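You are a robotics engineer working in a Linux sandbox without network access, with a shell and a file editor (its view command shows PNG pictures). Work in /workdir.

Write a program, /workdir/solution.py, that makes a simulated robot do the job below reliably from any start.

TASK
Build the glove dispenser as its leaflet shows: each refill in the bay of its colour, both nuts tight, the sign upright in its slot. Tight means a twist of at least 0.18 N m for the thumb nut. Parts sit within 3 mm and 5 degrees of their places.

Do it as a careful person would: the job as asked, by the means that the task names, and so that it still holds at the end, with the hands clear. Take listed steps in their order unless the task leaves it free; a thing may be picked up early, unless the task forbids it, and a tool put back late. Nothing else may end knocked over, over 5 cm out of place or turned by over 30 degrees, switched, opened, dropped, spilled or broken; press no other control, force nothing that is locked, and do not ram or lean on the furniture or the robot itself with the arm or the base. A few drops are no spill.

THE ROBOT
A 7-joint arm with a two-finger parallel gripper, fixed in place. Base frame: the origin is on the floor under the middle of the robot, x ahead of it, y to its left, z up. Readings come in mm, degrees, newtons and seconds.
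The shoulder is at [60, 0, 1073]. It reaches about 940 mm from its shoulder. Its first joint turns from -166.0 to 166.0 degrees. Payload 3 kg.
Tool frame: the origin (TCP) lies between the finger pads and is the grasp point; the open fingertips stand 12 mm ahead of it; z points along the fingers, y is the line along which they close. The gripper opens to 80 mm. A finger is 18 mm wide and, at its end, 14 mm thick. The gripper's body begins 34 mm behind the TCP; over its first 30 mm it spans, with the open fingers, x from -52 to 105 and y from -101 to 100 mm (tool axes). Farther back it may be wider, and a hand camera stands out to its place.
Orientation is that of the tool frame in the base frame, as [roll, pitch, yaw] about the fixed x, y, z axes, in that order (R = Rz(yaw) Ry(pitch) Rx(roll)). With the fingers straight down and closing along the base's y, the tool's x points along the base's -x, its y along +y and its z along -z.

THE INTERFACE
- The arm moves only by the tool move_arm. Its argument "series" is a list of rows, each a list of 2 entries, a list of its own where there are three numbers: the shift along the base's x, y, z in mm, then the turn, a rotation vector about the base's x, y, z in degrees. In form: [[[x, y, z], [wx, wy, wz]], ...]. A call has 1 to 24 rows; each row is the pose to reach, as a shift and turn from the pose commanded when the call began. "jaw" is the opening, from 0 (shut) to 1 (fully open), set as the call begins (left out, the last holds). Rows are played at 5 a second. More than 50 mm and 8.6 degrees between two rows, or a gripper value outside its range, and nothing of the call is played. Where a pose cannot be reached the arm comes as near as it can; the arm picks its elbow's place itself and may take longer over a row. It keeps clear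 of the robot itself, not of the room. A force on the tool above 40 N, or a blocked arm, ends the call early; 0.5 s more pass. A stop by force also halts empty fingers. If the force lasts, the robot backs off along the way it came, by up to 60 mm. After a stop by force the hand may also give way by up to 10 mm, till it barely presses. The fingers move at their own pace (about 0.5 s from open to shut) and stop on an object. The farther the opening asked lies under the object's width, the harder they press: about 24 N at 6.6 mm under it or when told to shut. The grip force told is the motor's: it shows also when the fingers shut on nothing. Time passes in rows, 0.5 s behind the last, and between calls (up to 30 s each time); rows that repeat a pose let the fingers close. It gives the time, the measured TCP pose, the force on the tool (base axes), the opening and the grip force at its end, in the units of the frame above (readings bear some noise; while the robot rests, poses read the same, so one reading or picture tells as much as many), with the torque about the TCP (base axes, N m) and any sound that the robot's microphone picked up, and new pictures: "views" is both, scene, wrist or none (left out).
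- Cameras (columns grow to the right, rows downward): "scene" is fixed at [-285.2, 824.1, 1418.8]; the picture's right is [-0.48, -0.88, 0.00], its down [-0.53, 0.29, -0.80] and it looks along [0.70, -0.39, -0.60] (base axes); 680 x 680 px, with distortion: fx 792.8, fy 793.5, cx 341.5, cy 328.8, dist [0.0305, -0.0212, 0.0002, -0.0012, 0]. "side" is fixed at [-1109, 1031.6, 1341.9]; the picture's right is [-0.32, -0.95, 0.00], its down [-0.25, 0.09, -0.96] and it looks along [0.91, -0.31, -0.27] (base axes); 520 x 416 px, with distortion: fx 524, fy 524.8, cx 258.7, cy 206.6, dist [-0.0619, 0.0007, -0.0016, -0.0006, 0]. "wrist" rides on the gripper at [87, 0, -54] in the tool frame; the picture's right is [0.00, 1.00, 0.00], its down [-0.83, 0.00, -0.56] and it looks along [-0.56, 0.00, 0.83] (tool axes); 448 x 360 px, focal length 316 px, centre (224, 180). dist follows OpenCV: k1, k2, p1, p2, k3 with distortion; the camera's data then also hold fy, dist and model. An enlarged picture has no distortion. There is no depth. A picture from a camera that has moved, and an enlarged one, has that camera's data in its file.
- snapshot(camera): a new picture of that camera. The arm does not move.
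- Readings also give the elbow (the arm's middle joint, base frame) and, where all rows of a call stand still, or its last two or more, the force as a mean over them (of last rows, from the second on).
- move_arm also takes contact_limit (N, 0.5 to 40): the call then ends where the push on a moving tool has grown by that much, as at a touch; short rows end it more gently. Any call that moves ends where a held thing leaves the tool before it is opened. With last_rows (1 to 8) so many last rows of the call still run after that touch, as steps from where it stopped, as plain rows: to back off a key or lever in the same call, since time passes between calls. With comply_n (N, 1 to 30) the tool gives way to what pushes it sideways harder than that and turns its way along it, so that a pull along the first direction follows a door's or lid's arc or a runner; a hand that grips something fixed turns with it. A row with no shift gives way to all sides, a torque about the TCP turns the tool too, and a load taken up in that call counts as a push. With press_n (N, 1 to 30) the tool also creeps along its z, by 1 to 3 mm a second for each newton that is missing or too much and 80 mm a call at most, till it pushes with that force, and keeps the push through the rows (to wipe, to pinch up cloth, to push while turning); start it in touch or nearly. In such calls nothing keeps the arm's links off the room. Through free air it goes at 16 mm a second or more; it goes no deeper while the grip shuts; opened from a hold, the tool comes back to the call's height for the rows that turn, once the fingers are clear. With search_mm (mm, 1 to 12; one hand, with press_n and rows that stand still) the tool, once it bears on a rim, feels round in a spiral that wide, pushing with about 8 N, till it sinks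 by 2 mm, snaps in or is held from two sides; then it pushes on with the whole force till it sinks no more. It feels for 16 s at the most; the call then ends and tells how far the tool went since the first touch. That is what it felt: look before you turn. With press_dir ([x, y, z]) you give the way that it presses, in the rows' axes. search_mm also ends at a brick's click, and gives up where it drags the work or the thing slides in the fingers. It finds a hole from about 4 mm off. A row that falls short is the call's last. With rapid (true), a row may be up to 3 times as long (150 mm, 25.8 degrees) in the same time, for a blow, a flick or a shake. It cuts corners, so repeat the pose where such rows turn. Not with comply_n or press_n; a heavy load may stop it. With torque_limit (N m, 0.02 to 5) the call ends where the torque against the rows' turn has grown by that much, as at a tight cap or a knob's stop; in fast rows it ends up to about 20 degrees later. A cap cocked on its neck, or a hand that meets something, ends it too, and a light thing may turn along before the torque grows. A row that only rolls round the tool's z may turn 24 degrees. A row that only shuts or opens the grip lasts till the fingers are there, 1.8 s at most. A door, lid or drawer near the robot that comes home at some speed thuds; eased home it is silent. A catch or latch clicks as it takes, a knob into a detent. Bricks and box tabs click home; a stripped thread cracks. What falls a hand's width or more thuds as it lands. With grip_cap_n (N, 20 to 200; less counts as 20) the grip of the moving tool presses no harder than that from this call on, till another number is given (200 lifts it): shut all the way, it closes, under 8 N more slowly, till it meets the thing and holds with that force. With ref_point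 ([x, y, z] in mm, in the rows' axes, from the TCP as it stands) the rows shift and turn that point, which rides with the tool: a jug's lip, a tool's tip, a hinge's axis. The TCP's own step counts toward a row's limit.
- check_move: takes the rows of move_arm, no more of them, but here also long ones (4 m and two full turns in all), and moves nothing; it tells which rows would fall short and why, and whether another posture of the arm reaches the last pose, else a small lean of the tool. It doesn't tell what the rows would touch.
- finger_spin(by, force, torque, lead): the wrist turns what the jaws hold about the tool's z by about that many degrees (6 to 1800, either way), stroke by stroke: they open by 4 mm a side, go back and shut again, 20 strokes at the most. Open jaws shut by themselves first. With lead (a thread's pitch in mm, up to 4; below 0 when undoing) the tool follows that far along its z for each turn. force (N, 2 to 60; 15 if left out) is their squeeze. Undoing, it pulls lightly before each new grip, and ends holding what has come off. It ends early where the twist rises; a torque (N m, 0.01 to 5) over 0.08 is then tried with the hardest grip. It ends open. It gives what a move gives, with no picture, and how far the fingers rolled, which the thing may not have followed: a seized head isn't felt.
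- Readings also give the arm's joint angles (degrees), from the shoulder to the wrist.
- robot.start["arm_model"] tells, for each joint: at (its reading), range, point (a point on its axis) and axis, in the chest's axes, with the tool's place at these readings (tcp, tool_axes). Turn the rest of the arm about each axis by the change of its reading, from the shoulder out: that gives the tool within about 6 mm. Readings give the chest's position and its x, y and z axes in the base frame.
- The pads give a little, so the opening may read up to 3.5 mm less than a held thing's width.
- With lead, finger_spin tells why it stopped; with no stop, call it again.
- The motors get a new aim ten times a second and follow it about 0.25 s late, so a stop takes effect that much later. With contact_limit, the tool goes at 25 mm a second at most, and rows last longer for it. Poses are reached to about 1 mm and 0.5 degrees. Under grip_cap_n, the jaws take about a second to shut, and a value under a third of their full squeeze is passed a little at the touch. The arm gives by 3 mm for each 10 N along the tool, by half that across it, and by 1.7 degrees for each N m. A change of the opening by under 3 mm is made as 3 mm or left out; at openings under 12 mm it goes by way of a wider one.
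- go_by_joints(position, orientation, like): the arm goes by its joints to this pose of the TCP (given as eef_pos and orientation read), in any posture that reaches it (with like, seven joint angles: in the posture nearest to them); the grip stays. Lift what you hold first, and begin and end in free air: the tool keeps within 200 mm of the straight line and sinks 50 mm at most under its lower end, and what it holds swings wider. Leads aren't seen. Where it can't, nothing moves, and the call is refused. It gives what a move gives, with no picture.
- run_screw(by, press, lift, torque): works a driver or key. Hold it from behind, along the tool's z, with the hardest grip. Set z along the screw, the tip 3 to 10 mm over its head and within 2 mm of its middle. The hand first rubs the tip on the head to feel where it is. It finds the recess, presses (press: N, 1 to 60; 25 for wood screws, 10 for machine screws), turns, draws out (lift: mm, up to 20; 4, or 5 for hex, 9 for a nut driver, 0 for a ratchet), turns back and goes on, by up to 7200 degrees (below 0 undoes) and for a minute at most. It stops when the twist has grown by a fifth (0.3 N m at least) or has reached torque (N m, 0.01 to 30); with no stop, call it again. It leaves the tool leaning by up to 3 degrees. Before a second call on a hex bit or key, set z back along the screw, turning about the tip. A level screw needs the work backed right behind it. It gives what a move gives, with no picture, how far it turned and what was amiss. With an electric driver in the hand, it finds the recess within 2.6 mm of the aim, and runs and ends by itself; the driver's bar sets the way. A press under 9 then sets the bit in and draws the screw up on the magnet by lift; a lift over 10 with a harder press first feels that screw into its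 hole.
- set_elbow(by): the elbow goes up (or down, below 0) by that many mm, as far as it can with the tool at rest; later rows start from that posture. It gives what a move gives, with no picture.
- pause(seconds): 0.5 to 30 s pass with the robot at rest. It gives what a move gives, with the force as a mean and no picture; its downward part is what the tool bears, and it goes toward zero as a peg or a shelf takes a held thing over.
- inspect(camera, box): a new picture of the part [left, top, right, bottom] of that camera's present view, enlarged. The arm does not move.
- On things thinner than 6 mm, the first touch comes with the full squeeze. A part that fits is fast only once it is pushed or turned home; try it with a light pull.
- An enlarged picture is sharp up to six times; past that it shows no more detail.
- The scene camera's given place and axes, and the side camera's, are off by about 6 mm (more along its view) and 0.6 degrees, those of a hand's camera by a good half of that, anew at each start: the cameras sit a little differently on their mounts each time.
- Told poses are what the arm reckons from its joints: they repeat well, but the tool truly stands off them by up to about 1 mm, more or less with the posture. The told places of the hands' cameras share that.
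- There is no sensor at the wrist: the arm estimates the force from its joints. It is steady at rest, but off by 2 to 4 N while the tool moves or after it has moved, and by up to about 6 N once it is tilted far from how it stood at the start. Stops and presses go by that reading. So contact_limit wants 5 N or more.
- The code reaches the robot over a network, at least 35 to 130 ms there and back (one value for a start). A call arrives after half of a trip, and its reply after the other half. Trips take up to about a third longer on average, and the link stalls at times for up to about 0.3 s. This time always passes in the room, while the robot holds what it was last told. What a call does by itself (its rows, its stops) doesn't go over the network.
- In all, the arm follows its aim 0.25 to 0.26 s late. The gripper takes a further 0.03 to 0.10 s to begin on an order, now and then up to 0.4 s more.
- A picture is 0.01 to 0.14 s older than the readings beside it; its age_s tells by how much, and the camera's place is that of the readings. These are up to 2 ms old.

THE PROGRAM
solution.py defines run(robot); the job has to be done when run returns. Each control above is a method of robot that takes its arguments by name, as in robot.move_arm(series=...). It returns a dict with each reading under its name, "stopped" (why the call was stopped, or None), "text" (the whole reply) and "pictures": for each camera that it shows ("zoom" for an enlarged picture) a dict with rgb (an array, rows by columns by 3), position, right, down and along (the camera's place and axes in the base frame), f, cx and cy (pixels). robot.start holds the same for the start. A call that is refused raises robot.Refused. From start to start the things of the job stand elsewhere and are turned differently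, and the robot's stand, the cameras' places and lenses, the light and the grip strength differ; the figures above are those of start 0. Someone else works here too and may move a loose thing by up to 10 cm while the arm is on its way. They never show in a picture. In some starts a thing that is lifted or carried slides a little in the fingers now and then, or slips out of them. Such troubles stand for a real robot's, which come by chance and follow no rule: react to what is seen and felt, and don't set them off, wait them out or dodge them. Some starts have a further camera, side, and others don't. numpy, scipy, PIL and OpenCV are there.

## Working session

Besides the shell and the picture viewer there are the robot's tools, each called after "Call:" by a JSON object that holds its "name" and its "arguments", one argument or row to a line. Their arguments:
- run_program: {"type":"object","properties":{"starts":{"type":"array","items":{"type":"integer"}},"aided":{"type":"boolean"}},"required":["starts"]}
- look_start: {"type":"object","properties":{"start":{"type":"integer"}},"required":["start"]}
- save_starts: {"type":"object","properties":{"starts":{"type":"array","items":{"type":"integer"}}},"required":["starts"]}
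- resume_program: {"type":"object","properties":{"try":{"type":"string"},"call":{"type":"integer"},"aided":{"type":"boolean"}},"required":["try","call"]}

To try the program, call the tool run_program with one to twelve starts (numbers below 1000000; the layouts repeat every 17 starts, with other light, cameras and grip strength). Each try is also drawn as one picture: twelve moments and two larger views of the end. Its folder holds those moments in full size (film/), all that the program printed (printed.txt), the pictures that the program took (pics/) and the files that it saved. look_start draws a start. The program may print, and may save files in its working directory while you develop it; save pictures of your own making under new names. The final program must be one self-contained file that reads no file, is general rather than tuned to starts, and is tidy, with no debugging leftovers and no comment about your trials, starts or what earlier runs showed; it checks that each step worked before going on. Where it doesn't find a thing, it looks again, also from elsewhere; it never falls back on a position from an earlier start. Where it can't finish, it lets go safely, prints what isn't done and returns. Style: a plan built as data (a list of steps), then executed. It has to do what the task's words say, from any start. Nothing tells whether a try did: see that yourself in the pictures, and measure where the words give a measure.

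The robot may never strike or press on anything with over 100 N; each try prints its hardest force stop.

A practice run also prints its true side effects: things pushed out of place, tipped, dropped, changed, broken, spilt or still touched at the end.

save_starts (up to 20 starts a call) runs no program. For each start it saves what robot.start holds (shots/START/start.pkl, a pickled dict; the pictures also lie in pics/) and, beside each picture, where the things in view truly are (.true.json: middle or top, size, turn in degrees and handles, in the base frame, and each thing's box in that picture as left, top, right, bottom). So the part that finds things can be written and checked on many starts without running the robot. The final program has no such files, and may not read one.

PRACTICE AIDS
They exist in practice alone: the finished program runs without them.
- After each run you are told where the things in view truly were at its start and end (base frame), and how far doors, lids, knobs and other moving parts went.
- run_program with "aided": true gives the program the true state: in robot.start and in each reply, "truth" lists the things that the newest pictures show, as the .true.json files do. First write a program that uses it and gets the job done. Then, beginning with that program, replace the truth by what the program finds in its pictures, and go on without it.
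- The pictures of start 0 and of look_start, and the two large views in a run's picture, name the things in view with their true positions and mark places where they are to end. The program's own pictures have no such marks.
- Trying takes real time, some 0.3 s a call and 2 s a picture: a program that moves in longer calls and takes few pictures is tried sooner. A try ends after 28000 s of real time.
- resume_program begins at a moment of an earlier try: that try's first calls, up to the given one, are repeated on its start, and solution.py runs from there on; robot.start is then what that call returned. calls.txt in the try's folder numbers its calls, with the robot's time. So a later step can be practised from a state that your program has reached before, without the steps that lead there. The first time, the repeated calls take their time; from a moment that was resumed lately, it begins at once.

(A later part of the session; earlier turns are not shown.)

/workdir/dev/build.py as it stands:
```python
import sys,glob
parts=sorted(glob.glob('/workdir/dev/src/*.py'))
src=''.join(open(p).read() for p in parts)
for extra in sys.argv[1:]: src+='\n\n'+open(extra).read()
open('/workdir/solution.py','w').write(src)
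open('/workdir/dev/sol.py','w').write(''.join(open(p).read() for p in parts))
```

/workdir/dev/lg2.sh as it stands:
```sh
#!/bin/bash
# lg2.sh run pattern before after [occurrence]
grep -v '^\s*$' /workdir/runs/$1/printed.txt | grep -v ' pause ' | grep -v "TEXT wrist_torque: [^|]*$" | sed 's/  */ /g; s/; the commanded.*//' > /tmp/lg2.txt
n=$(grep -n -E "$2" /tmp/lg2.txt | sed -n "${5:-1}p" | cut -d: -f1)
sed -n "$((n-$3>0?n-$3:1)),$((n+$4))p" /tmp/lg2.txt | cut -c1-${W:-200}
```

```bash
cd /workdir && W=190 dev/lg2.sh 052_start172 "^> straighten" 26 40 | sed 's/ q\[[^]]*\]//'
```

```text
> line_up
 #63 t80 move_a 6 [[0.0, 0.0, 136.1], [0.0, 0.0, 0.0]] -> [205.0, 651.3, 946.6] F[0.7, -0.3, -2.1] g17.9/36.6 
 #64 t85 move_a 23 [[114.5, -121.2, -0.1], [0.1, -0.0, 158.8]] -> [320.0, 530.4, 946.2] F[0.0, -0.7, -1.3] g17.9/37.0 
 #65 t86 move_a 4 [[15.6, -16.5, -0.0], [0.0, 0.0, 21.7]] -> [335.5, 513.7, 946.3] F[-0.1, -1.0, -0.6] g17.9/37.0 
 FIT3 see_load x1 sup 0.95 col 1.00 seen 0.61 moved [-0.45 -1.86 -0.25 0.05 0.03 0.04] at [333.96 512.93 920.96] yaw -45.16 pics [68, 69]
 FIT4 refit_base x1 sup 0.94 col 0.90 seen 0.48 moved [-0.17 0.4 -0.12 -0. 0.01 -0.03] at [422.09 446.23 731.21] yaw -45.35 pics [68, 69]
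 #70 t90 move_a 3 [[-5.2, -5.3, -44.3], [-0.1, -0.3, -0.2]] -> [329.9, 508.8, 901.9] F[0.4, -1.3, -0.8] g17.9/37.4 
 FIT5 see_load x1 sup 0.92 col 1.00 seen 0.61 moved [ 0.02 -0.23 0.19 -0.06 -0.07 0.02] at [328.51 507.59 876.23] yaw -45.14 pics [73, 74]
 FIT6 refit_base x1 sup 0.95 col 0.88 seen 0.43 moved [ 0.01 -0.21 -0.12 -0. 0.01 0.02] at [421.95 446.07 731.09] yaw -45.34 pics [73, 74]
 FIT7 refine_base x1 sup 0.94 col 0.50 seen 0.15 moved [-0.01 -0.01 0.12 -0. 0. -0. ] at [421.93 446.08 731.21] yaw -45.34 pics [74]
> insert
 #75 t94 move_a 3 [[16.7, 15.9, -2.6], [0.1, 0.2, -0.2]] -> [347.0, 524.3, 899.4] F[0.3, -1.2, -0.8] g17.9/37.1 
 #76 t95 move_a 2 [[-0.0, -0.0, -4.9], [0.0, 0.0, 0.0]] -> [346.7, 524.7, 895.0] F[-0.6, -1.3, -0.5] g17.9/37.4 
 #77 t96 move_a 2 [[0.0, 0.0, 0.0], [0.1, 0.1, 0.2]] -> [346.8, 524.5, 895.1] F[-0.6, -1.3, -0.5] g17.9/37.0 
 #78 t97 move_a 2 [[0.0, 0.0, 0.0], [0.1, 0.1, 0.2]] -> [346.9, 524.5, 894.9] F[-0.3, -1.3, -0.7] g17.9/36.9 
 #79 t98 move_a 2 [[0.0, 0.0, 0.0], [0.0, -0.2, -0.1]] -> [346.9, 524.5, 894.9] F[-0.3, -1.3, -0.7] g17.9/36.8 
 #80 t99 move_a 2 [[0.0, 0.0, 0.0], [-0.0, -0.2, -0.1]] -> [346.8, 524.4, 894.7] F[0.2, -1.4, -1.2] g17.9/37.3 
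 #81 t100 move_a 2 [[0.0, 0.0, 0.0], [-0.2, 0.1, -0.1]] -> [346.8, 524.6, 894.5] F[-0.8, -0.8, -1.6] g17.9/36.9 
 #82 t101 move_a 2 [[0.0, 0.0, 0.0], [0.1, 0.1, 0.2]] -> [346.8, 524.5, 894.6] F[-0.7, -0.9, -1.7] g17.9/36.7 
 #83 t102 move_a 5 [[-0.0, -0.0, -9.0], [0.0, 0.0, 0.0]] {'contact_limit': 10} -> [347.3, 524.2, 885.8] F[1.0, -0.7, -0.1] g17.9/37.2 
 OFF [ 0.71 0.04 92.29 0.04 -0.2 -0.3 ]
 #84 t104 move_a 22 [[-0.0, -0.0, -86.3], [0.0, 0.0, 0.0]] {'contact_limit': 10} -> [347.0, 524.4, 876.7] F[0.6, 0.3, 0.1] g17.9/37.3 stopped in row 5: the f
 TEXT wrist_torque: [-0.04, 0.28, 0.24] | stopped in row 5: the force on the tool changed by as much as was asked
 OFF [ 0.36 0. 83.29 0.14 0.1 -0.2 ]
 FIT8 see_load x1 sup 0.95 col 1.00 seen 0.61 moved [-0.04 0.63 0.22 0.18 0. -0. ] at [345.86 523.8 851.16] yaw -45.54 pics [88]
 OFF [ 0.32 0.63 83.52 0.32 0.11 -0.21]
> straighten
 #89 t108 move_a 2 [[0.3, 0.2, 2.0], [-0.3, 0.2, 0.2]] -> [347.2, 524.4, 878.6] F[0.5, 0.5, -1.6] g17.9/36.8 
 #90 t109 move_a 2 [[0.0, 0.0, 0.0], [0.1, 0.0, -0.2]] -> [347.3, 524.4, 878.6] F[0.5, 0.5, -1.6] g17.9/36.8 
 #91 t110 move_a 2 [[0.0, 0.0, 0.0], [0.1, 0.0, -0.2]] -> [347.3, 524.5, 878.5] F[0.7, -0.4, -1.3] g17.9/37.2 
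 #92 t111 move_a 2 [[0.0, 0.0, 0.0], [0.1, 0.0, 0.1]] -> [347.3, 524.4, 878.4] F[-0.7, -0.9, -1.8] g17.9/37.0 
 #93 t112 move_a 2 [[0.0, 0.0, 0.0], [-0.2, 0.1, 0.1]] -> [347.2, 524.4, 878.1] F[0.1, -0.2, -1.7] g17.9/36.8 
 #94 t113 move_a 2 [[0.0, 0.0, 0.0], [0.1, -0.2, 0.1]] -> [347.2, 524.5, 879.0] F[0.3, -0.7, -1.8] g17.9/37.1 
 #95 t114 move_a 2 [[0.0, 0.0, 0.0], [0.1, 0.0, -0.2]] -> [347.3, 524.4, 878.9] F[0.4, -1.2, -1.8] g17.9/37.0 
 #96 t115 move_a 2 [[0.0, 0.0, 0.0], [-0.1, 0.1, -0.2]] -> [347.3, 524.4, 878.8] F[0.3, -1.2, -1.8] g17.9/36.6 
 OFF [ 0.39 0.85 85.52 0.32 0.11 -0.21]
 #97 t116 move_a 20 [[-0.0, -0.0, -79.5], [0.0, 0.0, 0.0]] {'contact_limit': 15.0} -> [346.7, 524.6, 875.8] F[-0.3, 0.4, -0.4] g17.9/36.9 stopped in row 3: t
 TEXT wrist_torque: [0.16, -0.1, -0.19] | stopped in row 3: the force on the tool changed by as much as was asked
 OFF [ 0.36 0.69 82.72 0.12 0.01 -0.41]
 FIT9 see_load x1 sup 0.96 col 1.00 seen 0.61 moved [-0.05 -0.34 0.05 0.22 0.04 -0.01] at [345.64 523.62 850.41] yaw -45.75 pics [101]
 OFF [ 0.3 0.35 82.77 0.34 0.05 -0.42]
> feel_round
 #102 t132 move_a 5 [[0.0, 0.0, 0.0], [0.0, 0.0, 0.0]] {'press_n': 10, 'search_mm': 3, 'press_dir': [0, 0, -1]} -> [347.2, 524.8, 796.1] F[0.2, -1.8, -1.1] g17.9/37.1 q[13, 50, 50, 112, -54,
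 OFF [-0.04 0.51 2.87 0.24 0.05 -0.42]
 FIT10 see_load x1 sup 0.85 col 1.00 seen 0.58 moved [ 0.28 -0.01 0.01 0.21 -0.15 0.01] at [345.8 523.78 770.52] yaw -45.75 pics [105]
 OFF [ 0.24 0.5 2.88 0.45 -0.1 -0.41]
> let_go
 #106 t135 move_a 2 [[0.0, 0.0, 0.0], [0.0, 0.0, 0.0]] {'jaw': 0.21} -> [347.2, 524.8, 795.9] F[0.3, -1.6, -1.1] g17.9/19.0 
 #107 t136 move_a 2 [[0.0, 0.0, 0.0], [0.0, 0.0, 0.0]] {'jaw': 0.28} -> [347.2, 524.8, 795.9] F[0.3, -1.7, -0.5] g22.0/0.1 
 #108 t138 move_a 7 [[0.0, 0.0, 50.0], [0.0, 0.0, 0.0]] -> [347.1, 525.2, 846.3] F[0.3, -0.8, -0.9] g22.0/0.0 
> check_seat cheek
 #109 t139 move_a 3 [[0.0, 0.0, 46.1], [0.0, 0.0, 0.0]] -> [347.1, 524.6, 892.3] F[0.1, -0.3, -0.7] g22.0/0.0 
 #110 t140 move_a 3 [[17.5, 17.3, 61.8], [5.9, -6.1, 0.0]] {'jaw': 1.0} -> [364.8, 542.2, 953.8] F[-0.7, -0.9, -0.3] g79.6/0.0 
 FIT11 refit_base x1 sup 0.94 col 0.93 seen 0.78 moved [ 0.2 0.56 -0.02 0.03 -0. 0.04] at [422.48 446.33 731.19] yaw -45.30 pics [112]
 #113 t144 move_a 11 [[4.5, -30.5, 0.4], [-0.2, 0.0, -70.0]] {'jaw': 1.0} -> [369.1, 512.0, 954.3] F[0.9, -1.2, -0.3] g79.6/0.0 
 FIT12 refit_base x1 sup 0.89 col 0.96 seen 0.52 moved [-0.14 -0.08 0.37 0. 0. -0.06] at [422.32 446.37 731.56] yaw -45.35 pics [115]
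 FIT13 pose_at_seat x1 sup 0.95 col 1.00 seen 0.97 moved [ 0.03 -0.45 0.25 0.01 0.15 -0.13] at [345.36 523.56 768.25] yaw -45.48 pics [112, 115]
 SEAT cheek [ 0.03 -0.45 0.25 0.01 0.15 -0.13]
> fit right cheek
> survey
 PARTS [('sign', [736.6, 337.0, 789.4]), ('blue refill', [297.8, 778.8, 759.8]), ('green refill', [343.8, 732.9, 758.1]), ('orange refill', [391.0, 685.0, 759.1]), ('cheek', [260.6, 593.9, 7
 GRASP cheek cost 0.83 gap 36.0 grip [-0. 0. 26.67] pitch 7 posture [ 153.53 -153.75] [251.76 -4.93]
> surround cheek
 GRASP cheek cost 0.83 gap 36.0 grip [-0. 0. 26.67] pitch 7 posture [ 153.53 -153.75] [251.76 -4.93]
 #116 t149 move_a 11 [[-108.4, 81.9, -61.4], [-2.4, 15.8, 69.0]] {'jaw': 1.0} -> [260.5, 593.2, 892.4] F[0.2, -1.4, -0.8] g79.6/0.0 
 #117 t151 move_a 3 [[0.1, 0.7, -44.9], [-0.1, 0.2, -0.1]] {'jaw': 1.0, 'contact_limit': 12} -> [260.8, 593.6, 848.0] F[0.1, -1.8, -0.3] g79.6/0.1 
 FIT14 see_loose x1 sup 1.00 col 1.00 seen 1.00 moved [ 0.3 -0.1 -0.9 -0.01 -0.22 0.45] at [260.43 594.23 759.89] yaw 134.29 pics [119]
```

```bash
cd /workdir && W=190 dev/lg2.sh 051_start157 "^> straighten" 18 50 | sed 's/ q\[[^]]*\]//'
```

```text
 #122 t156 move_a 14 [[177.5, -80.8, -0.2], [-0.1, -0.3, 93.3]] -> [379.8, 456.2, 947.0] F[0.1, -1.4, -1.7] g17.9/23.5 
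 FIT13 see_load x1 sup 0.92 col 1.00 seen 0.63 moved [ 0.06 0.73 -0.09 0.02 -0.2 -0.07] at [380.49 455.55 921.36] yaw -138.07 pics [124, 125]
 FIT14 refit_base x1 sup 0.94 col 0.97 seen 0.36 moved [-0.42 -0.46 -0.22 0. -0.01 0.02] at [469.9 519.6 731.9] yaw -137.82 pics [124, 125]
 #126 t159 move_a 3 [[-4.8, 5.6, -44.0], [-0.1, -0.0, 0.2]] -> [374.9, 461.7, 902.8] F[1.1, 0.3, 0.5] g17.9/23.0 
 FIT15 see_load x1 sup 0.94 col 1.00 seen 0.62 moved [ 0.21 0.14 0.36 -0.02 -0.04 -0.02] at [375.53 460.81 877.82] yaw -138.09 pics [128, 129]
 FIT16 refit_base x1 sup 0.94 col 0.98 seen 0.32 moved [ 0.25 0.03 0.17 -0. 0.01 -0. ] at [469.73 519.4 732.07] yaw -137.83 pics [128, 129]
 FIT17 refine_base x1 sup 0.97 col 0.50 seen 0.12 moved [ 0. 0.03 0.07 -0. 0. -0. ] at [469.75 519.38 732.15] yaw -137.83 pics [129]
> insert
 #130 t163 move_a 3 [[13.2, -14.5, -3.2], [-0.1, -0.0, 0.3]] -> [388.0, 447.5, 900.0] F[-0.4, 0.2, -1.1] g17.9/23.5 
 #131 t164 move_a 2 [[-0.0, -0.0, -5.2], [0.0, 0.0, 0.0]] -> [388.0, 447.7, 894.5] F[2.0, -3.0, -1.0] g17.9/22.8 
 #132 t165 move_a 2 [[0.0, -0.3, 0.0], [0.0, 0.0, 0.0]] -> [388.1, 447.6, 894.6] F[1.9, -3.2, -1.1] g17.9/23.2 
 #133 t166 move_a 5 [[-0.0, -0.0, -9.0], [0.0, 0.0, 0.0]] {'contact_limit': 10} -> [388.7, 446.8, 885.6] F[0.1, -2.4, 2.2] g17.9/22.6 
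 OFF [-0.17 0.68 91.85 -0.1 0.03 0.24]
 #134 t168 move_a 22 [[-0.0, -0.0, -85.8], [0.0, 0.0, 0.0]] {'contact_limit': 10} -> [387.6, 448.7, 875.4] F[-0.8, 0.3, -0.8] g17.9/22.9 stopped in row 5: th
 TEXT wrist_torque: [0.27, -0.05, -0.24] | stopped in row 5: the force on the tool changed by as much as was asked
 OFF [-0.34 -0.83 82.05 -0.1 0.13 0.14]
 FIT18 see_load x1 sup 0.98 col 1.00 seen 0.63 moved [-0.3 0.7 0.3 1.21 0.18 0.01] at [389.15 446.77 850.92] yaw -137.68 pics [139]
 OFF [-0.59 -0.09 82.35 1.22 0.21 0.15]
> straighten
 #140 t174 move_a 3 [[1.0, -0.6, 2.0], [0.8, 1.0, -0.1]] -> [388.6, 446.7, 877.1] F[-1.5, 1.8, -1.5] g17.9/22.7 
 #141 t175 move_a 2 [[0.1, 0.3, 0.0], [0.0, 0.0, 0.0]] -> [388.7, 446.7, 877.1] F[-1.5, 1.7, -1.3] g17.9/22.8 
 #142 t176 move_a 2 [[-0.0, 0.3, 0.0], [0.0, 0.0, 0.0]] -> [388.7, 446.7, 877.2] F[-2.0, 1.1, -1.2] g17.9/23.1 
 #143 t177 move_a 2 [[0.0, 0.4, 0.0], [0.0, 0.0, 0.0]] -> [389.2, 447.3, 877.7] F[-0.2, -0.1, -0.7] g17.9/22.9 
 #144 t178 move_a 2 [[-0.3, -0.0, 0.0], [0.0, 0.0, 0.0]] -> [389.1, 447.2, 877.6] F[0.3, -0.5, -0.7] g17.9/22.9 
 OFF [-0.93 0.86 84.11 0.02 0. 0.15]
 #145 t179 move_a 20 [[-0.0, -0.0, -78.1], [0.0, 0.0, 0.0]] {'contact_limit': 15.0} -> [387.1, 449.8, 874.4] F[0.6, 0.4, 1.0] g17.9/23.0 stopped in row 4: th
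 TEXT wrist_torque: [0.55, 0.19, -0.17] | stopped in row 4: the force on the tool changed by as much as was asked
 OFF [-0.84 -1.25 81.81 -0.28 0. 0.35]
 FIT19 see_load x1 sup 1.00 col 1.00 seen 0.62 moved [ 0.05 0.81 0.16 2.58 0.01 -0.03] at [389.16 447.16 850.53] yaw -137.51 pics [149]
 OFF [-0.86 -0.37 81.97 2.3 0.02 0.32]
> feel_round
 #150 t188 move_a 5 [[0.0, 0.0, 0.0], [0.0, 0.0, 0.0]] {'press_n': 10, 'search_mm': 3, 'press_dir': [0, 0, -1]} -> [383.1, 454.3, 868.5] F[0.8, 0.5, 3.4] g17.9/22.9 q[38, 21, 18, 124, -19, 3
 TEXT mean force: [0.66, 1.57, 8.03] | wrist_torque: [-0.01, -0.15, -0.21] | the tool went since the first touch: [-4.4, 5.4, -6.0] | stopped in row 5: it sank and bears again, or is held fr
 OFF [-1.03 -4.88 75.59 9.2 -0.25 -2.17]
 FIT20 see_load x1 sup 0.95 col 1.00 seen 0.61 moved [-0.17 0.51 0.43 0.54 -0.07 -0.01] at [386.68 450.38 844.65] yaw -140.03 pics [153]
 OFF [-1.19 -4.44 76.09 9.74 -0.33 -2.19]
! insert: Trouble the cheek does not go into its place
> recover
 #155 t194 move_a 11 [[0.0, 0.0, 86.8], [0.0, 0.0, 0.0]] -> [383.7, 454.0, 954.9] F[0.9, -1.2, -1.3] g17.9/22.6 
> fit right cheek
> line_up
 #156 t196 move_a 3 [[1.0, -3.7, 0.4], [7.5, 6.4, 2.2]] -> [384.7, 450.6, 955.4] F[1.6, 0.1, -0.2] g17.9/22.8 
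 #157 t197 move_a 2 [[0.0, -0.3, -9.4], [-0.1, -0.2, -0.2]] -> [384.7, 450.8, 945.9] F[1.1, -2.1, 0.6] g17.9/22.7 
 FIT21 see_load x1 sup 0.94 col 1.00 seen 0.62 moved [ 0.24 -0.25 -0.17 0.17 -0.01 0.02] at [385.3 449.97 921.42] yaw -137.60 pics [159, 160]
 FIT22 refit_base x1 sup 0.91 col 0.96 seen 0.35 moved [ 0.12 0.3 -0.14 -0. -0.01 0.2 ] at [469.86 519.08 732.01] yaw -137.63 pics [159, 160]
 #161 t200 move_a 3 [[-6.4, 6.9, -44.0], [0.0, -0.0, -0.0]] -> [377.8, 457.8, 902.2] F[2.6, -0.3, 1.0] g17.9/22.8 
 FIT23 see_load x1 sup 0.95 col 1.00 seen 0.62 moved [-0.1 0.13 0.12 -0.02 0.03 -0.01] at [378.75 456.94 877.54] yaw -138.00 pics [164, 165]
 FIT24 refit_base x1 sup 0.92 col 0.95 seen 0.31 moved [-0.32 0.06 0. 0.01 0. -0.04] at [470.15 519.25 732.01] yaw -137.67 pics [164, 165]
 FIT25 refine_base x1 sup 0.89 col 0.50 seen 0.12 moved [-0. 0.02 -0.01 -0. 0. 0. ] at [470.16 519.24 732. ] yaw -137.67 pics [165]
> insert
 #166 t204 move_a 3 [[10.6, -11.0, -3.1], [0.0, -0.0, 0.3]] -> [388.0, 446.1, 898.9] F[1.4, 0.6, -0.8] g17.9/23.4 
 #167 t205 move_a 2 [[-0.0, -0.0, -5.0], [0.0, 0.0, 0.0]] -> [388.2, 446.2, 894.0] F[1.9, 0.5, 0.3] g17.9/23.0 
 #168 t206 move_a 2 [[0.2, 0.4, -0.0], [0.0, 0.0, 0.0]] -> [388.5, 447.2, 894.2] F[1.5, 0.3, 1.9] g17.9/23.6 
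 #169 t208 move_a 5 [[-0.0, -0.0, -9.0], [0.0, 0.0, 0.0]] {'contact_limit': 10} -> [388.8, 447.4, 884.8] F[1.3, 0.8, 0.5] g17.9/22.7 
 OFF [-0.6 -0.32 91.92 0.07 -0.04 0.17]
 #170 t212 move_a 22 [[-0.0, -0.0, -85.9], [0.0, 0.0, 0.0]] {'contact_limit': 10} -> [389.0, 447.3, 799.4] F[4.3, -1.0, -0.2] g17.9/23.0 
 OFF [-0.63 -0.28 6.52 0.07 -0.04 0.17]
 #171 t214 move_a 7 [[-0.0, -0.0, -9.5], [0.0, 0.0, 0.0]] {'contact_limit': 10} -> [389.3, 447.1, 793.0] F[1.7, -0.3, 6.1] g17.9/22.3 
 OFF [-0.78 -0.02 0.02 0.07 -0.04 0.07]
> let_go
 #173 t216 move_a 1 [[0.0, 0.0, 0.8], [0.0, 0.0, 0.0]] -> [389.3, 447.2, 792.9] F[0.3, -2.3, 7.2] g17.9/22.7 
 #174 t218 move_a 2 [[0.0, 0.0, 0.0], [0.0, 0.0, 0.0]] {'jaw': 0.21} -> [389.2, 447.1, 792.9] F[1.6, -0.9, 0.7] g17.9/23.2 
 #175 t219 move_a 2 [[0.0, 0.0, 0.0], [0.0, 0.0, 0.0]] {'jaw': 0.28} -> [389.2, 447.1, 792.9] F[2.4, 0.1, 0.2] g22.1/0.0 
 #176 t221 move_a 7 [[0.0, 0.0, 50.0], [0.0, 0.0, 0.0]] -> [388.6, 446.8, 840.8] F[2.5, 0.6, -1.4] g22.1/0.0 
> check_seat cheek
 #177 t222 move_a 3 [[0.0, 0.0, 52.4], [0.0, 0.0, 0.0]] -> [388.9, 446.5, 892.8] F[1.2, 0.1, -0.6] g22.1/0.0 
 #178 t223 move_a 3 [[18.2, -22.2, 62.4], [-9.2, -8.3, -0.0]] {'jaw': 1.0} -> [407.0, 424.4, 955.6] F[2.1, 1.3, 1.2] g80.1/0.1 
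 FIT26 refit_base x1 sup 0.92 col 0.96 seen 0.63 moved [ 0.37 0.14 0.02 0.01 0.01 -0.06] at [469.98 518.88 732.02] yaw -137.73 pics [181]
 #182 t229 move_a 11 [[-31.9, -2.4, -0.1], [0.1, 0.0, -70.0]] {'jaw': 1.0} -> [375.3, 422.1, 955.0] F[2.6, 0.2, 0.3] g80.1/0.1 
```

```bash
cd /workdir && W=190 dev/lg2.sh 052_start166 "passed its limit" 16 10 | sed 's/ q\[[^]]*\]//'
```

```text
 FIT43 refit_base x1 sup 0.89 col 0.50 seen 0.24 moved [ 0.52 -0.21 0.78 -0.03 0.05 -0.06] at [439.94 470.73 731.29] yaw -49.72 pics [291, 292]
 FIT44 refine_base x1 sup 0.85 col 0.50 seen 0.05 moved [-0.34 -0.07 0.07 -0. 0. 0. ] at [439.66 470.95 731.36] yaw -49.72 pics [292]
> insert
 #293 t463 move_a 2 [[-3.5, -3.0, -2.5], [-0.0, 0.2, 0.2]] -> [391.3, 507.0, 820.4] F[-1.5, 1.5, 1.0] g39.4/37.2 
 #294 t464 move_a 2 [[-0.0, -0.0, -4.5], [0.0, 0.0, 0.0]] -> [391.1, 507.0, 816.2] F[-0.7, 0.8, 0.3] g39.4/37.1 
 #295 t465 move_a 2 [[0.0, 0.0, 0.0], [-0.0, -0.2, 0.1]] -> [391.4, 507.0, 816.2] F[-1.1, 1.6, 0.2] g39.4/36.9 
 #296 t466 move_a 2 [[-0.3, -0.0, -0.0], [0.0, 0.0, 0.0]] -> [390.8, 507.4, 815.8] F[-1.2, 1.8, 0.4] g39.4/37.2 
 #297 t468 move_a 5 [[-0.0, -0.0, -9.0], [0.0, 0.0, 0.0]] {'contact_limit': 10} -> [390.8, 507.2, 807.3] F[-0.9, 2.4, 0.1] g39.4/37.0 
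 OFF [ 0.12 -0.13 6.35 0.07 -0.1 0.16]
 OFF [ 0.12 -0.13 6.35 0.07 -0.1 0.16]
 #298 t470 move_a 7 [[-0.0, -0.0, -9.3], [0.0, 0.0, 0.0]] {'contact_limit': 10} -> [391.1, 507.9, 801.0] F[-1.9, 0.9, 5.1] g39.4/37.2 
 FIT45 see_load x1 sup 1.00 col 0.75 seen 0.60 moved [ 0.43 0.05 -0.17 -0.08 0.02 -0.02] at [401.32 518.19 767.38] yaw 130.42 pics [302]
 OFF [ 0.9 -1.33 -0.1 -0.51 -0.08 0.14]
> let_go
 #303 t474 move_a 2 [[0.0, 0.0, 1.5], [0.0, 0.0, 0.0]] -> [391.2, 507.7, 800.9] F[-1.0, 2.1, 2.3] g39.4/37.1 
 #304 t475 move_a 2 [[0.0, 0.0, 0.0], [0.0, 0.0, 0.0]] {'jaw': 0.48} -> [391.1, 507.7, 800.9] F[-0.9, 1.1, 3.2] g39.7/19.2 
 #305 t476 move_a 2 [[0.0, 0.0, 0.0], [0.0, 0.0, 0.0]] {'jaw': 0.55} -> [391.5, 507.2, 801.0] F[-1.7, 1.5, 0.7] g47.8/0.0 stopped in row 1: the force on the to
 TEXT mean force: [-1.76, -0.43, 5.78] | wrist_torque: [-0.29, -0.12, -0.25] | stops so far: 1, the hardest at 40 N | stopped in row 1: the force on the tool passed its limit at 40 N (the re
 #306 t477 move_a 2 [[0.0, 0.0, 0.0], [0.0, 0.0, 0.0]] {'jaw': 0.55} -> [391.3, 507.5, 800.6] F[-1.3, 1.6, -0.1] g43.7/0.0 
 #307 t479 move_a 7 [[0.0, 0.0, 50.0], [0.0, 0.0, 0.0]] -> [391.3, 506.9, 850.1] F[-2.2, 1.8, 0.5] g43.7/0.0 
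> check_seat blue refill
 #308 t480 move_a 3 [[0.0, 0.0, 43.8], [0.0, 0.0, 0.0]] -> [391.2, 506.7, 894.6] F[-2.1, 0.3, -0.1] g43.7/0.0 
 #309 t481 move_a 4 [[-10.1, -6.6, 58.3], [-15.1, 16.4, 0.2]] {'jaw': 1.0} -> [381.1, 500.5, 953.3] F[-1.5, 0.2, 1.8] g79.7/0.1 
 FIT46 refit_base x1 sup 0.92 col 1.00 seen 0.64 moved [-0.53 -0.82 -0.23 0.02 0.01 -0.02] at [438.7 470.82 731.13] yaw -49.73 pics [311]
 #312 t485 move_a 11 [[28.4, -8.1, -0.2], [0.1, 0.2, 70.0]] {'jaw': 1.0} -> [409.4, 492.7, 951.7] F[-3.4, -0.9, 0.6] g79.7/0.1 
 FIT47 refit_base x1 sup 0.89 col 1.00 seen 0.45 moved [ 0.46 -0.07 0.07 -0. 0. 0.01] at [438.94 470.42 731.2 ] yaw -49.72 pics [315]
 FIT48 pose_at_seat x1 sup 0.97 col 1.00 seen 0.92 moved [ 0.62 -0.14 0.16 0.57 0.13 0.19] at [399.88 516.67 767.5 ] yaw 130.47 pics [311, 315]
```

```bash
cd /workdir && cat dev/mkresume.py && sed -n 558,570p runs/052_start167/calls.txt | cut -c1-150; ls shots | tr '\n' ' '
```

```text
"""mkresume.py run fit_index step_index start_pkl -> /tmp/res.py (append after dbg)"""
import sys,pickle,base64,zlib,numpy as np
name,k,step,spk=sys.argv[1],int(sys.argv[2]),int(sys.argv[3]),sys.argv[4]
st=pickle.load(open(f'/workdir/runs/{name}/states.pkl','rb'))[k]
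start=pickle.load(open(spk,'rb')); w=dict(start['pictures']['wrist']); w['rgb']=np.zeros((360,448,3),np.uint8)
start={k:v for k,v in start.items() if k not in('pictures','truth')}; start['pictures']={'wrist':w}
keep={k:st[k] for k in('mount','base','colours','parts','homes')}
blob=base64.b64encode(zlib.compress(pickle.dumps((start,keep)))).decode()
open('/tmp/res.py','w').write(f'''
import base64, zlib
START0, ST = pickle.loads(zlib.decompress(base64.b64decode("{blob}")))
del PLAN[:{step}]
_init2 = Builder.__init__
def _resumed(self, robot):
    now = robot.start; robot.start = START0
    _init2(self, robot); self.arm.note(now); be = self.bench
    be.mount, be.base, be.colours = ST["mount"], ST["base"], ST["colours"]; be.base_shape = base_shape(be.colours)
    free = list(be.parts)
    for (n, pose, last, grip, seat), h in zip(ST["parts"], ST["homes"]):
        p = next(p for p in free if p.kind.name == n); free.remove(p); p.pose, p.last, p.seat, p.home = pose, last, seat, h
        if seat is None: p.forget()
Builder.__init__ = _resumed
''')
558 829.6 s move_arm
559 835.2 s move_arm
560 836.3 s move_arm
561 840.5 s move_arm
562 841.5 s pause
563 841.6 s snapshot
564 841.6 s inspect
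565 842.8 s move_arm
566 843.9 s move_arm
567 846.3 s move_arm
568 847.2 s move_arm
569 848.2 s move_arm
570 849.1 s move_arm
0 1 10 11 12 13 136 139 14 143 144 145 148 149 15 150 16 2 3 4 49 5 51 6 7 70 8 87 89 9 97 
```

Call:
{"name": "save_starts", "arguments": {
  "starts": [167]
}}

```text
shots/167: start.pkl, pics/000_scene.true.json, pics/000_wrist.true.json, pics/000_side.true.json
```

```bash
cd /workdir && python dev/mkresume.py 052_start167 88 12 shots/167/start.pkl && python dev/build.py dev/dbg.py /tmp/res.py && echo ok
```

```text
ok
```

Call:
{"name": "resume_program", "arguments": {
  "try": "runs/052_start167",
  "call": 575
}}

```text
start 167: the program ran to its end; ended at 1054 s after 139 calls; force stops 0; side effects: none; picture: runs/054_start167/film.png
truly, at the start (base frame, mm): dispenser base middle [421.0, 531.0, 774.0], turned -39.0 degrees; side cheek middle [126.0, 660.0, 760.0], turned -45.0 degrees; side cheek middle [183.0, 604.0, 760.0], turned -45.0 degrees; blue glove refill middle [218.0, 789.0, 760.0], turned -45.0 degrees; green glove refill middle [265.0, 742.0, 760.0], turned -45.0 degrees; orange glove refill middle [312.0, 696.0, 760.0], turned -45.0 degrees; keeper bar middle [571.0, 348.0, 729.0], turned 52.0 degrees; gloves sign middle [684.0, 342.0, 791.0], turned 52.0 degrees; thumb nut middle [603.0, 247.0, 731.0], turned -38.0 degrees; thumb nut middle [566.0, 200.0, 731.0], turned -38.0 degrees; refill tray middle [210.0, 687.0, 725.0], turned -45.0 degrees
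truly, at the end (base frame, mm): dispenser base middle [421.0, 530.0, 774.0], turned -39.0 degrees; side cheek middle [337.0, 599.0, 768.0], turned 141.0 degrees; side cheek middle [505.0, 461.0, 768.0], turned 142.0 degrees; blue glove refill middle [374.0, 568.0, 768.0], turned -39.0 degrees; green glove refill middle [421.0, 530.0, 768.0], turned -39.0 degrees; orange glove refill middle [467.0, 492.0, 768.0], turned 141.0 degrees; keeper bar middle [449.0, 564.0, 810.0], turned 141.0 degrees; gloves sign middle [468.0, 588.0, 800.0], turned 141.0 degrees; thumb nut middle [533.0, 495.0, 822.0], turned -85.0 degrees; thumb nut middle [364.0, 633.0, 822.0], turned -142.0 degrees; refill tray middle [210.0, 687.0, 725.0], turned -45.0 degrees
truly, parts that move: upper organiser drawer slides from 0 (shut) to 145 (open) mm: 0 at the start, 0 to 0 on the way, 0 at the end; lower organiser drawer slides from 0 (shut) to 145 (open) mm: 0 at the start, 0 to 0 on the way, 0 at the end
```

```bash
cd /workdir && grep -E "HEIGHT|^> (tighten|run_down|stands_fast|fit)|SEAT thumb|stopped in|built|Could" runs/054_start167/printed.txt | grep -v TEXT | cut -c1-200 | sed 's/ q\[[^]]*\]//'; awk '/^> stands_fast/{f=1;s=""} f&&/ g[0-9]/{match($0,/ g[0-9.]+/);s=s substr($0,RSTART+2,RLENGTH-2) " "} /HEIGHT stands_fast/{print s,$NF;f=0}' runs/054_start167/printed.txt
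```

```text
> tighten right thumb nut
 HEIGHT follow_nut 0.5683330800937938
> stands_fast
 HEIGHT stands_fast False
> run_down thumb nut
  #28 t910 move_a 23 [[-0.0, -0.0, -0.5], [-0.0, -0.0, -180.0]] {'torque_limit': 0.27} -> [533.3, 495.7, 832.2] F[-1.5, -1.4, 0.9] g24.5/32.0 stopped in row 17: the torq
 HEIGHT follow_nut -1.3372613062775827
> stands_fast
 HEIGHT stands_fast True
 HEIGHT follow_nut -1.2375005190019692
> stands_fast
 HEIGHT stands_fast True
 SEAT thumb nut [ 0.04 -0.36 -0.59  0.6  -0.23 -0.  ]
> fit sign
  #102 t1002 move_a 24 [[-0.0, -0.0, -30.0], [0.0, 0.0, 0.0]] {'contact_limit': 6} -> [475.6, 576.8, 861.1] F[0.5, -0.3, 1.7] g3.8/31.8 stopped in row 21: the force on 
 SEAT thumb nut [ 0.09  0.11  0.06  0.51 -0.13 -0.  ]
 SEAT thumb nut [ 0.18 -0.12  0.3   0.15 -0.24 -0.  ]
The dispenser is built.
24.8 24.8 24.8 24.8 24.5 24.5 24.5 24.5 24.5 37.4  False
25.2 25.2 24.8 24.5 24.5 25.2 25.2 24.8 24.5 37.4  True
25.2 24.8 25.2 24.8 24.5 24.8 25.2 24.8 24.5 37.4  True
```

```bash
cd /workdir && python dev/build.py dev/dbg.py && awk 'length>120' dev/sol.py | wc -l
```

```text
0
```

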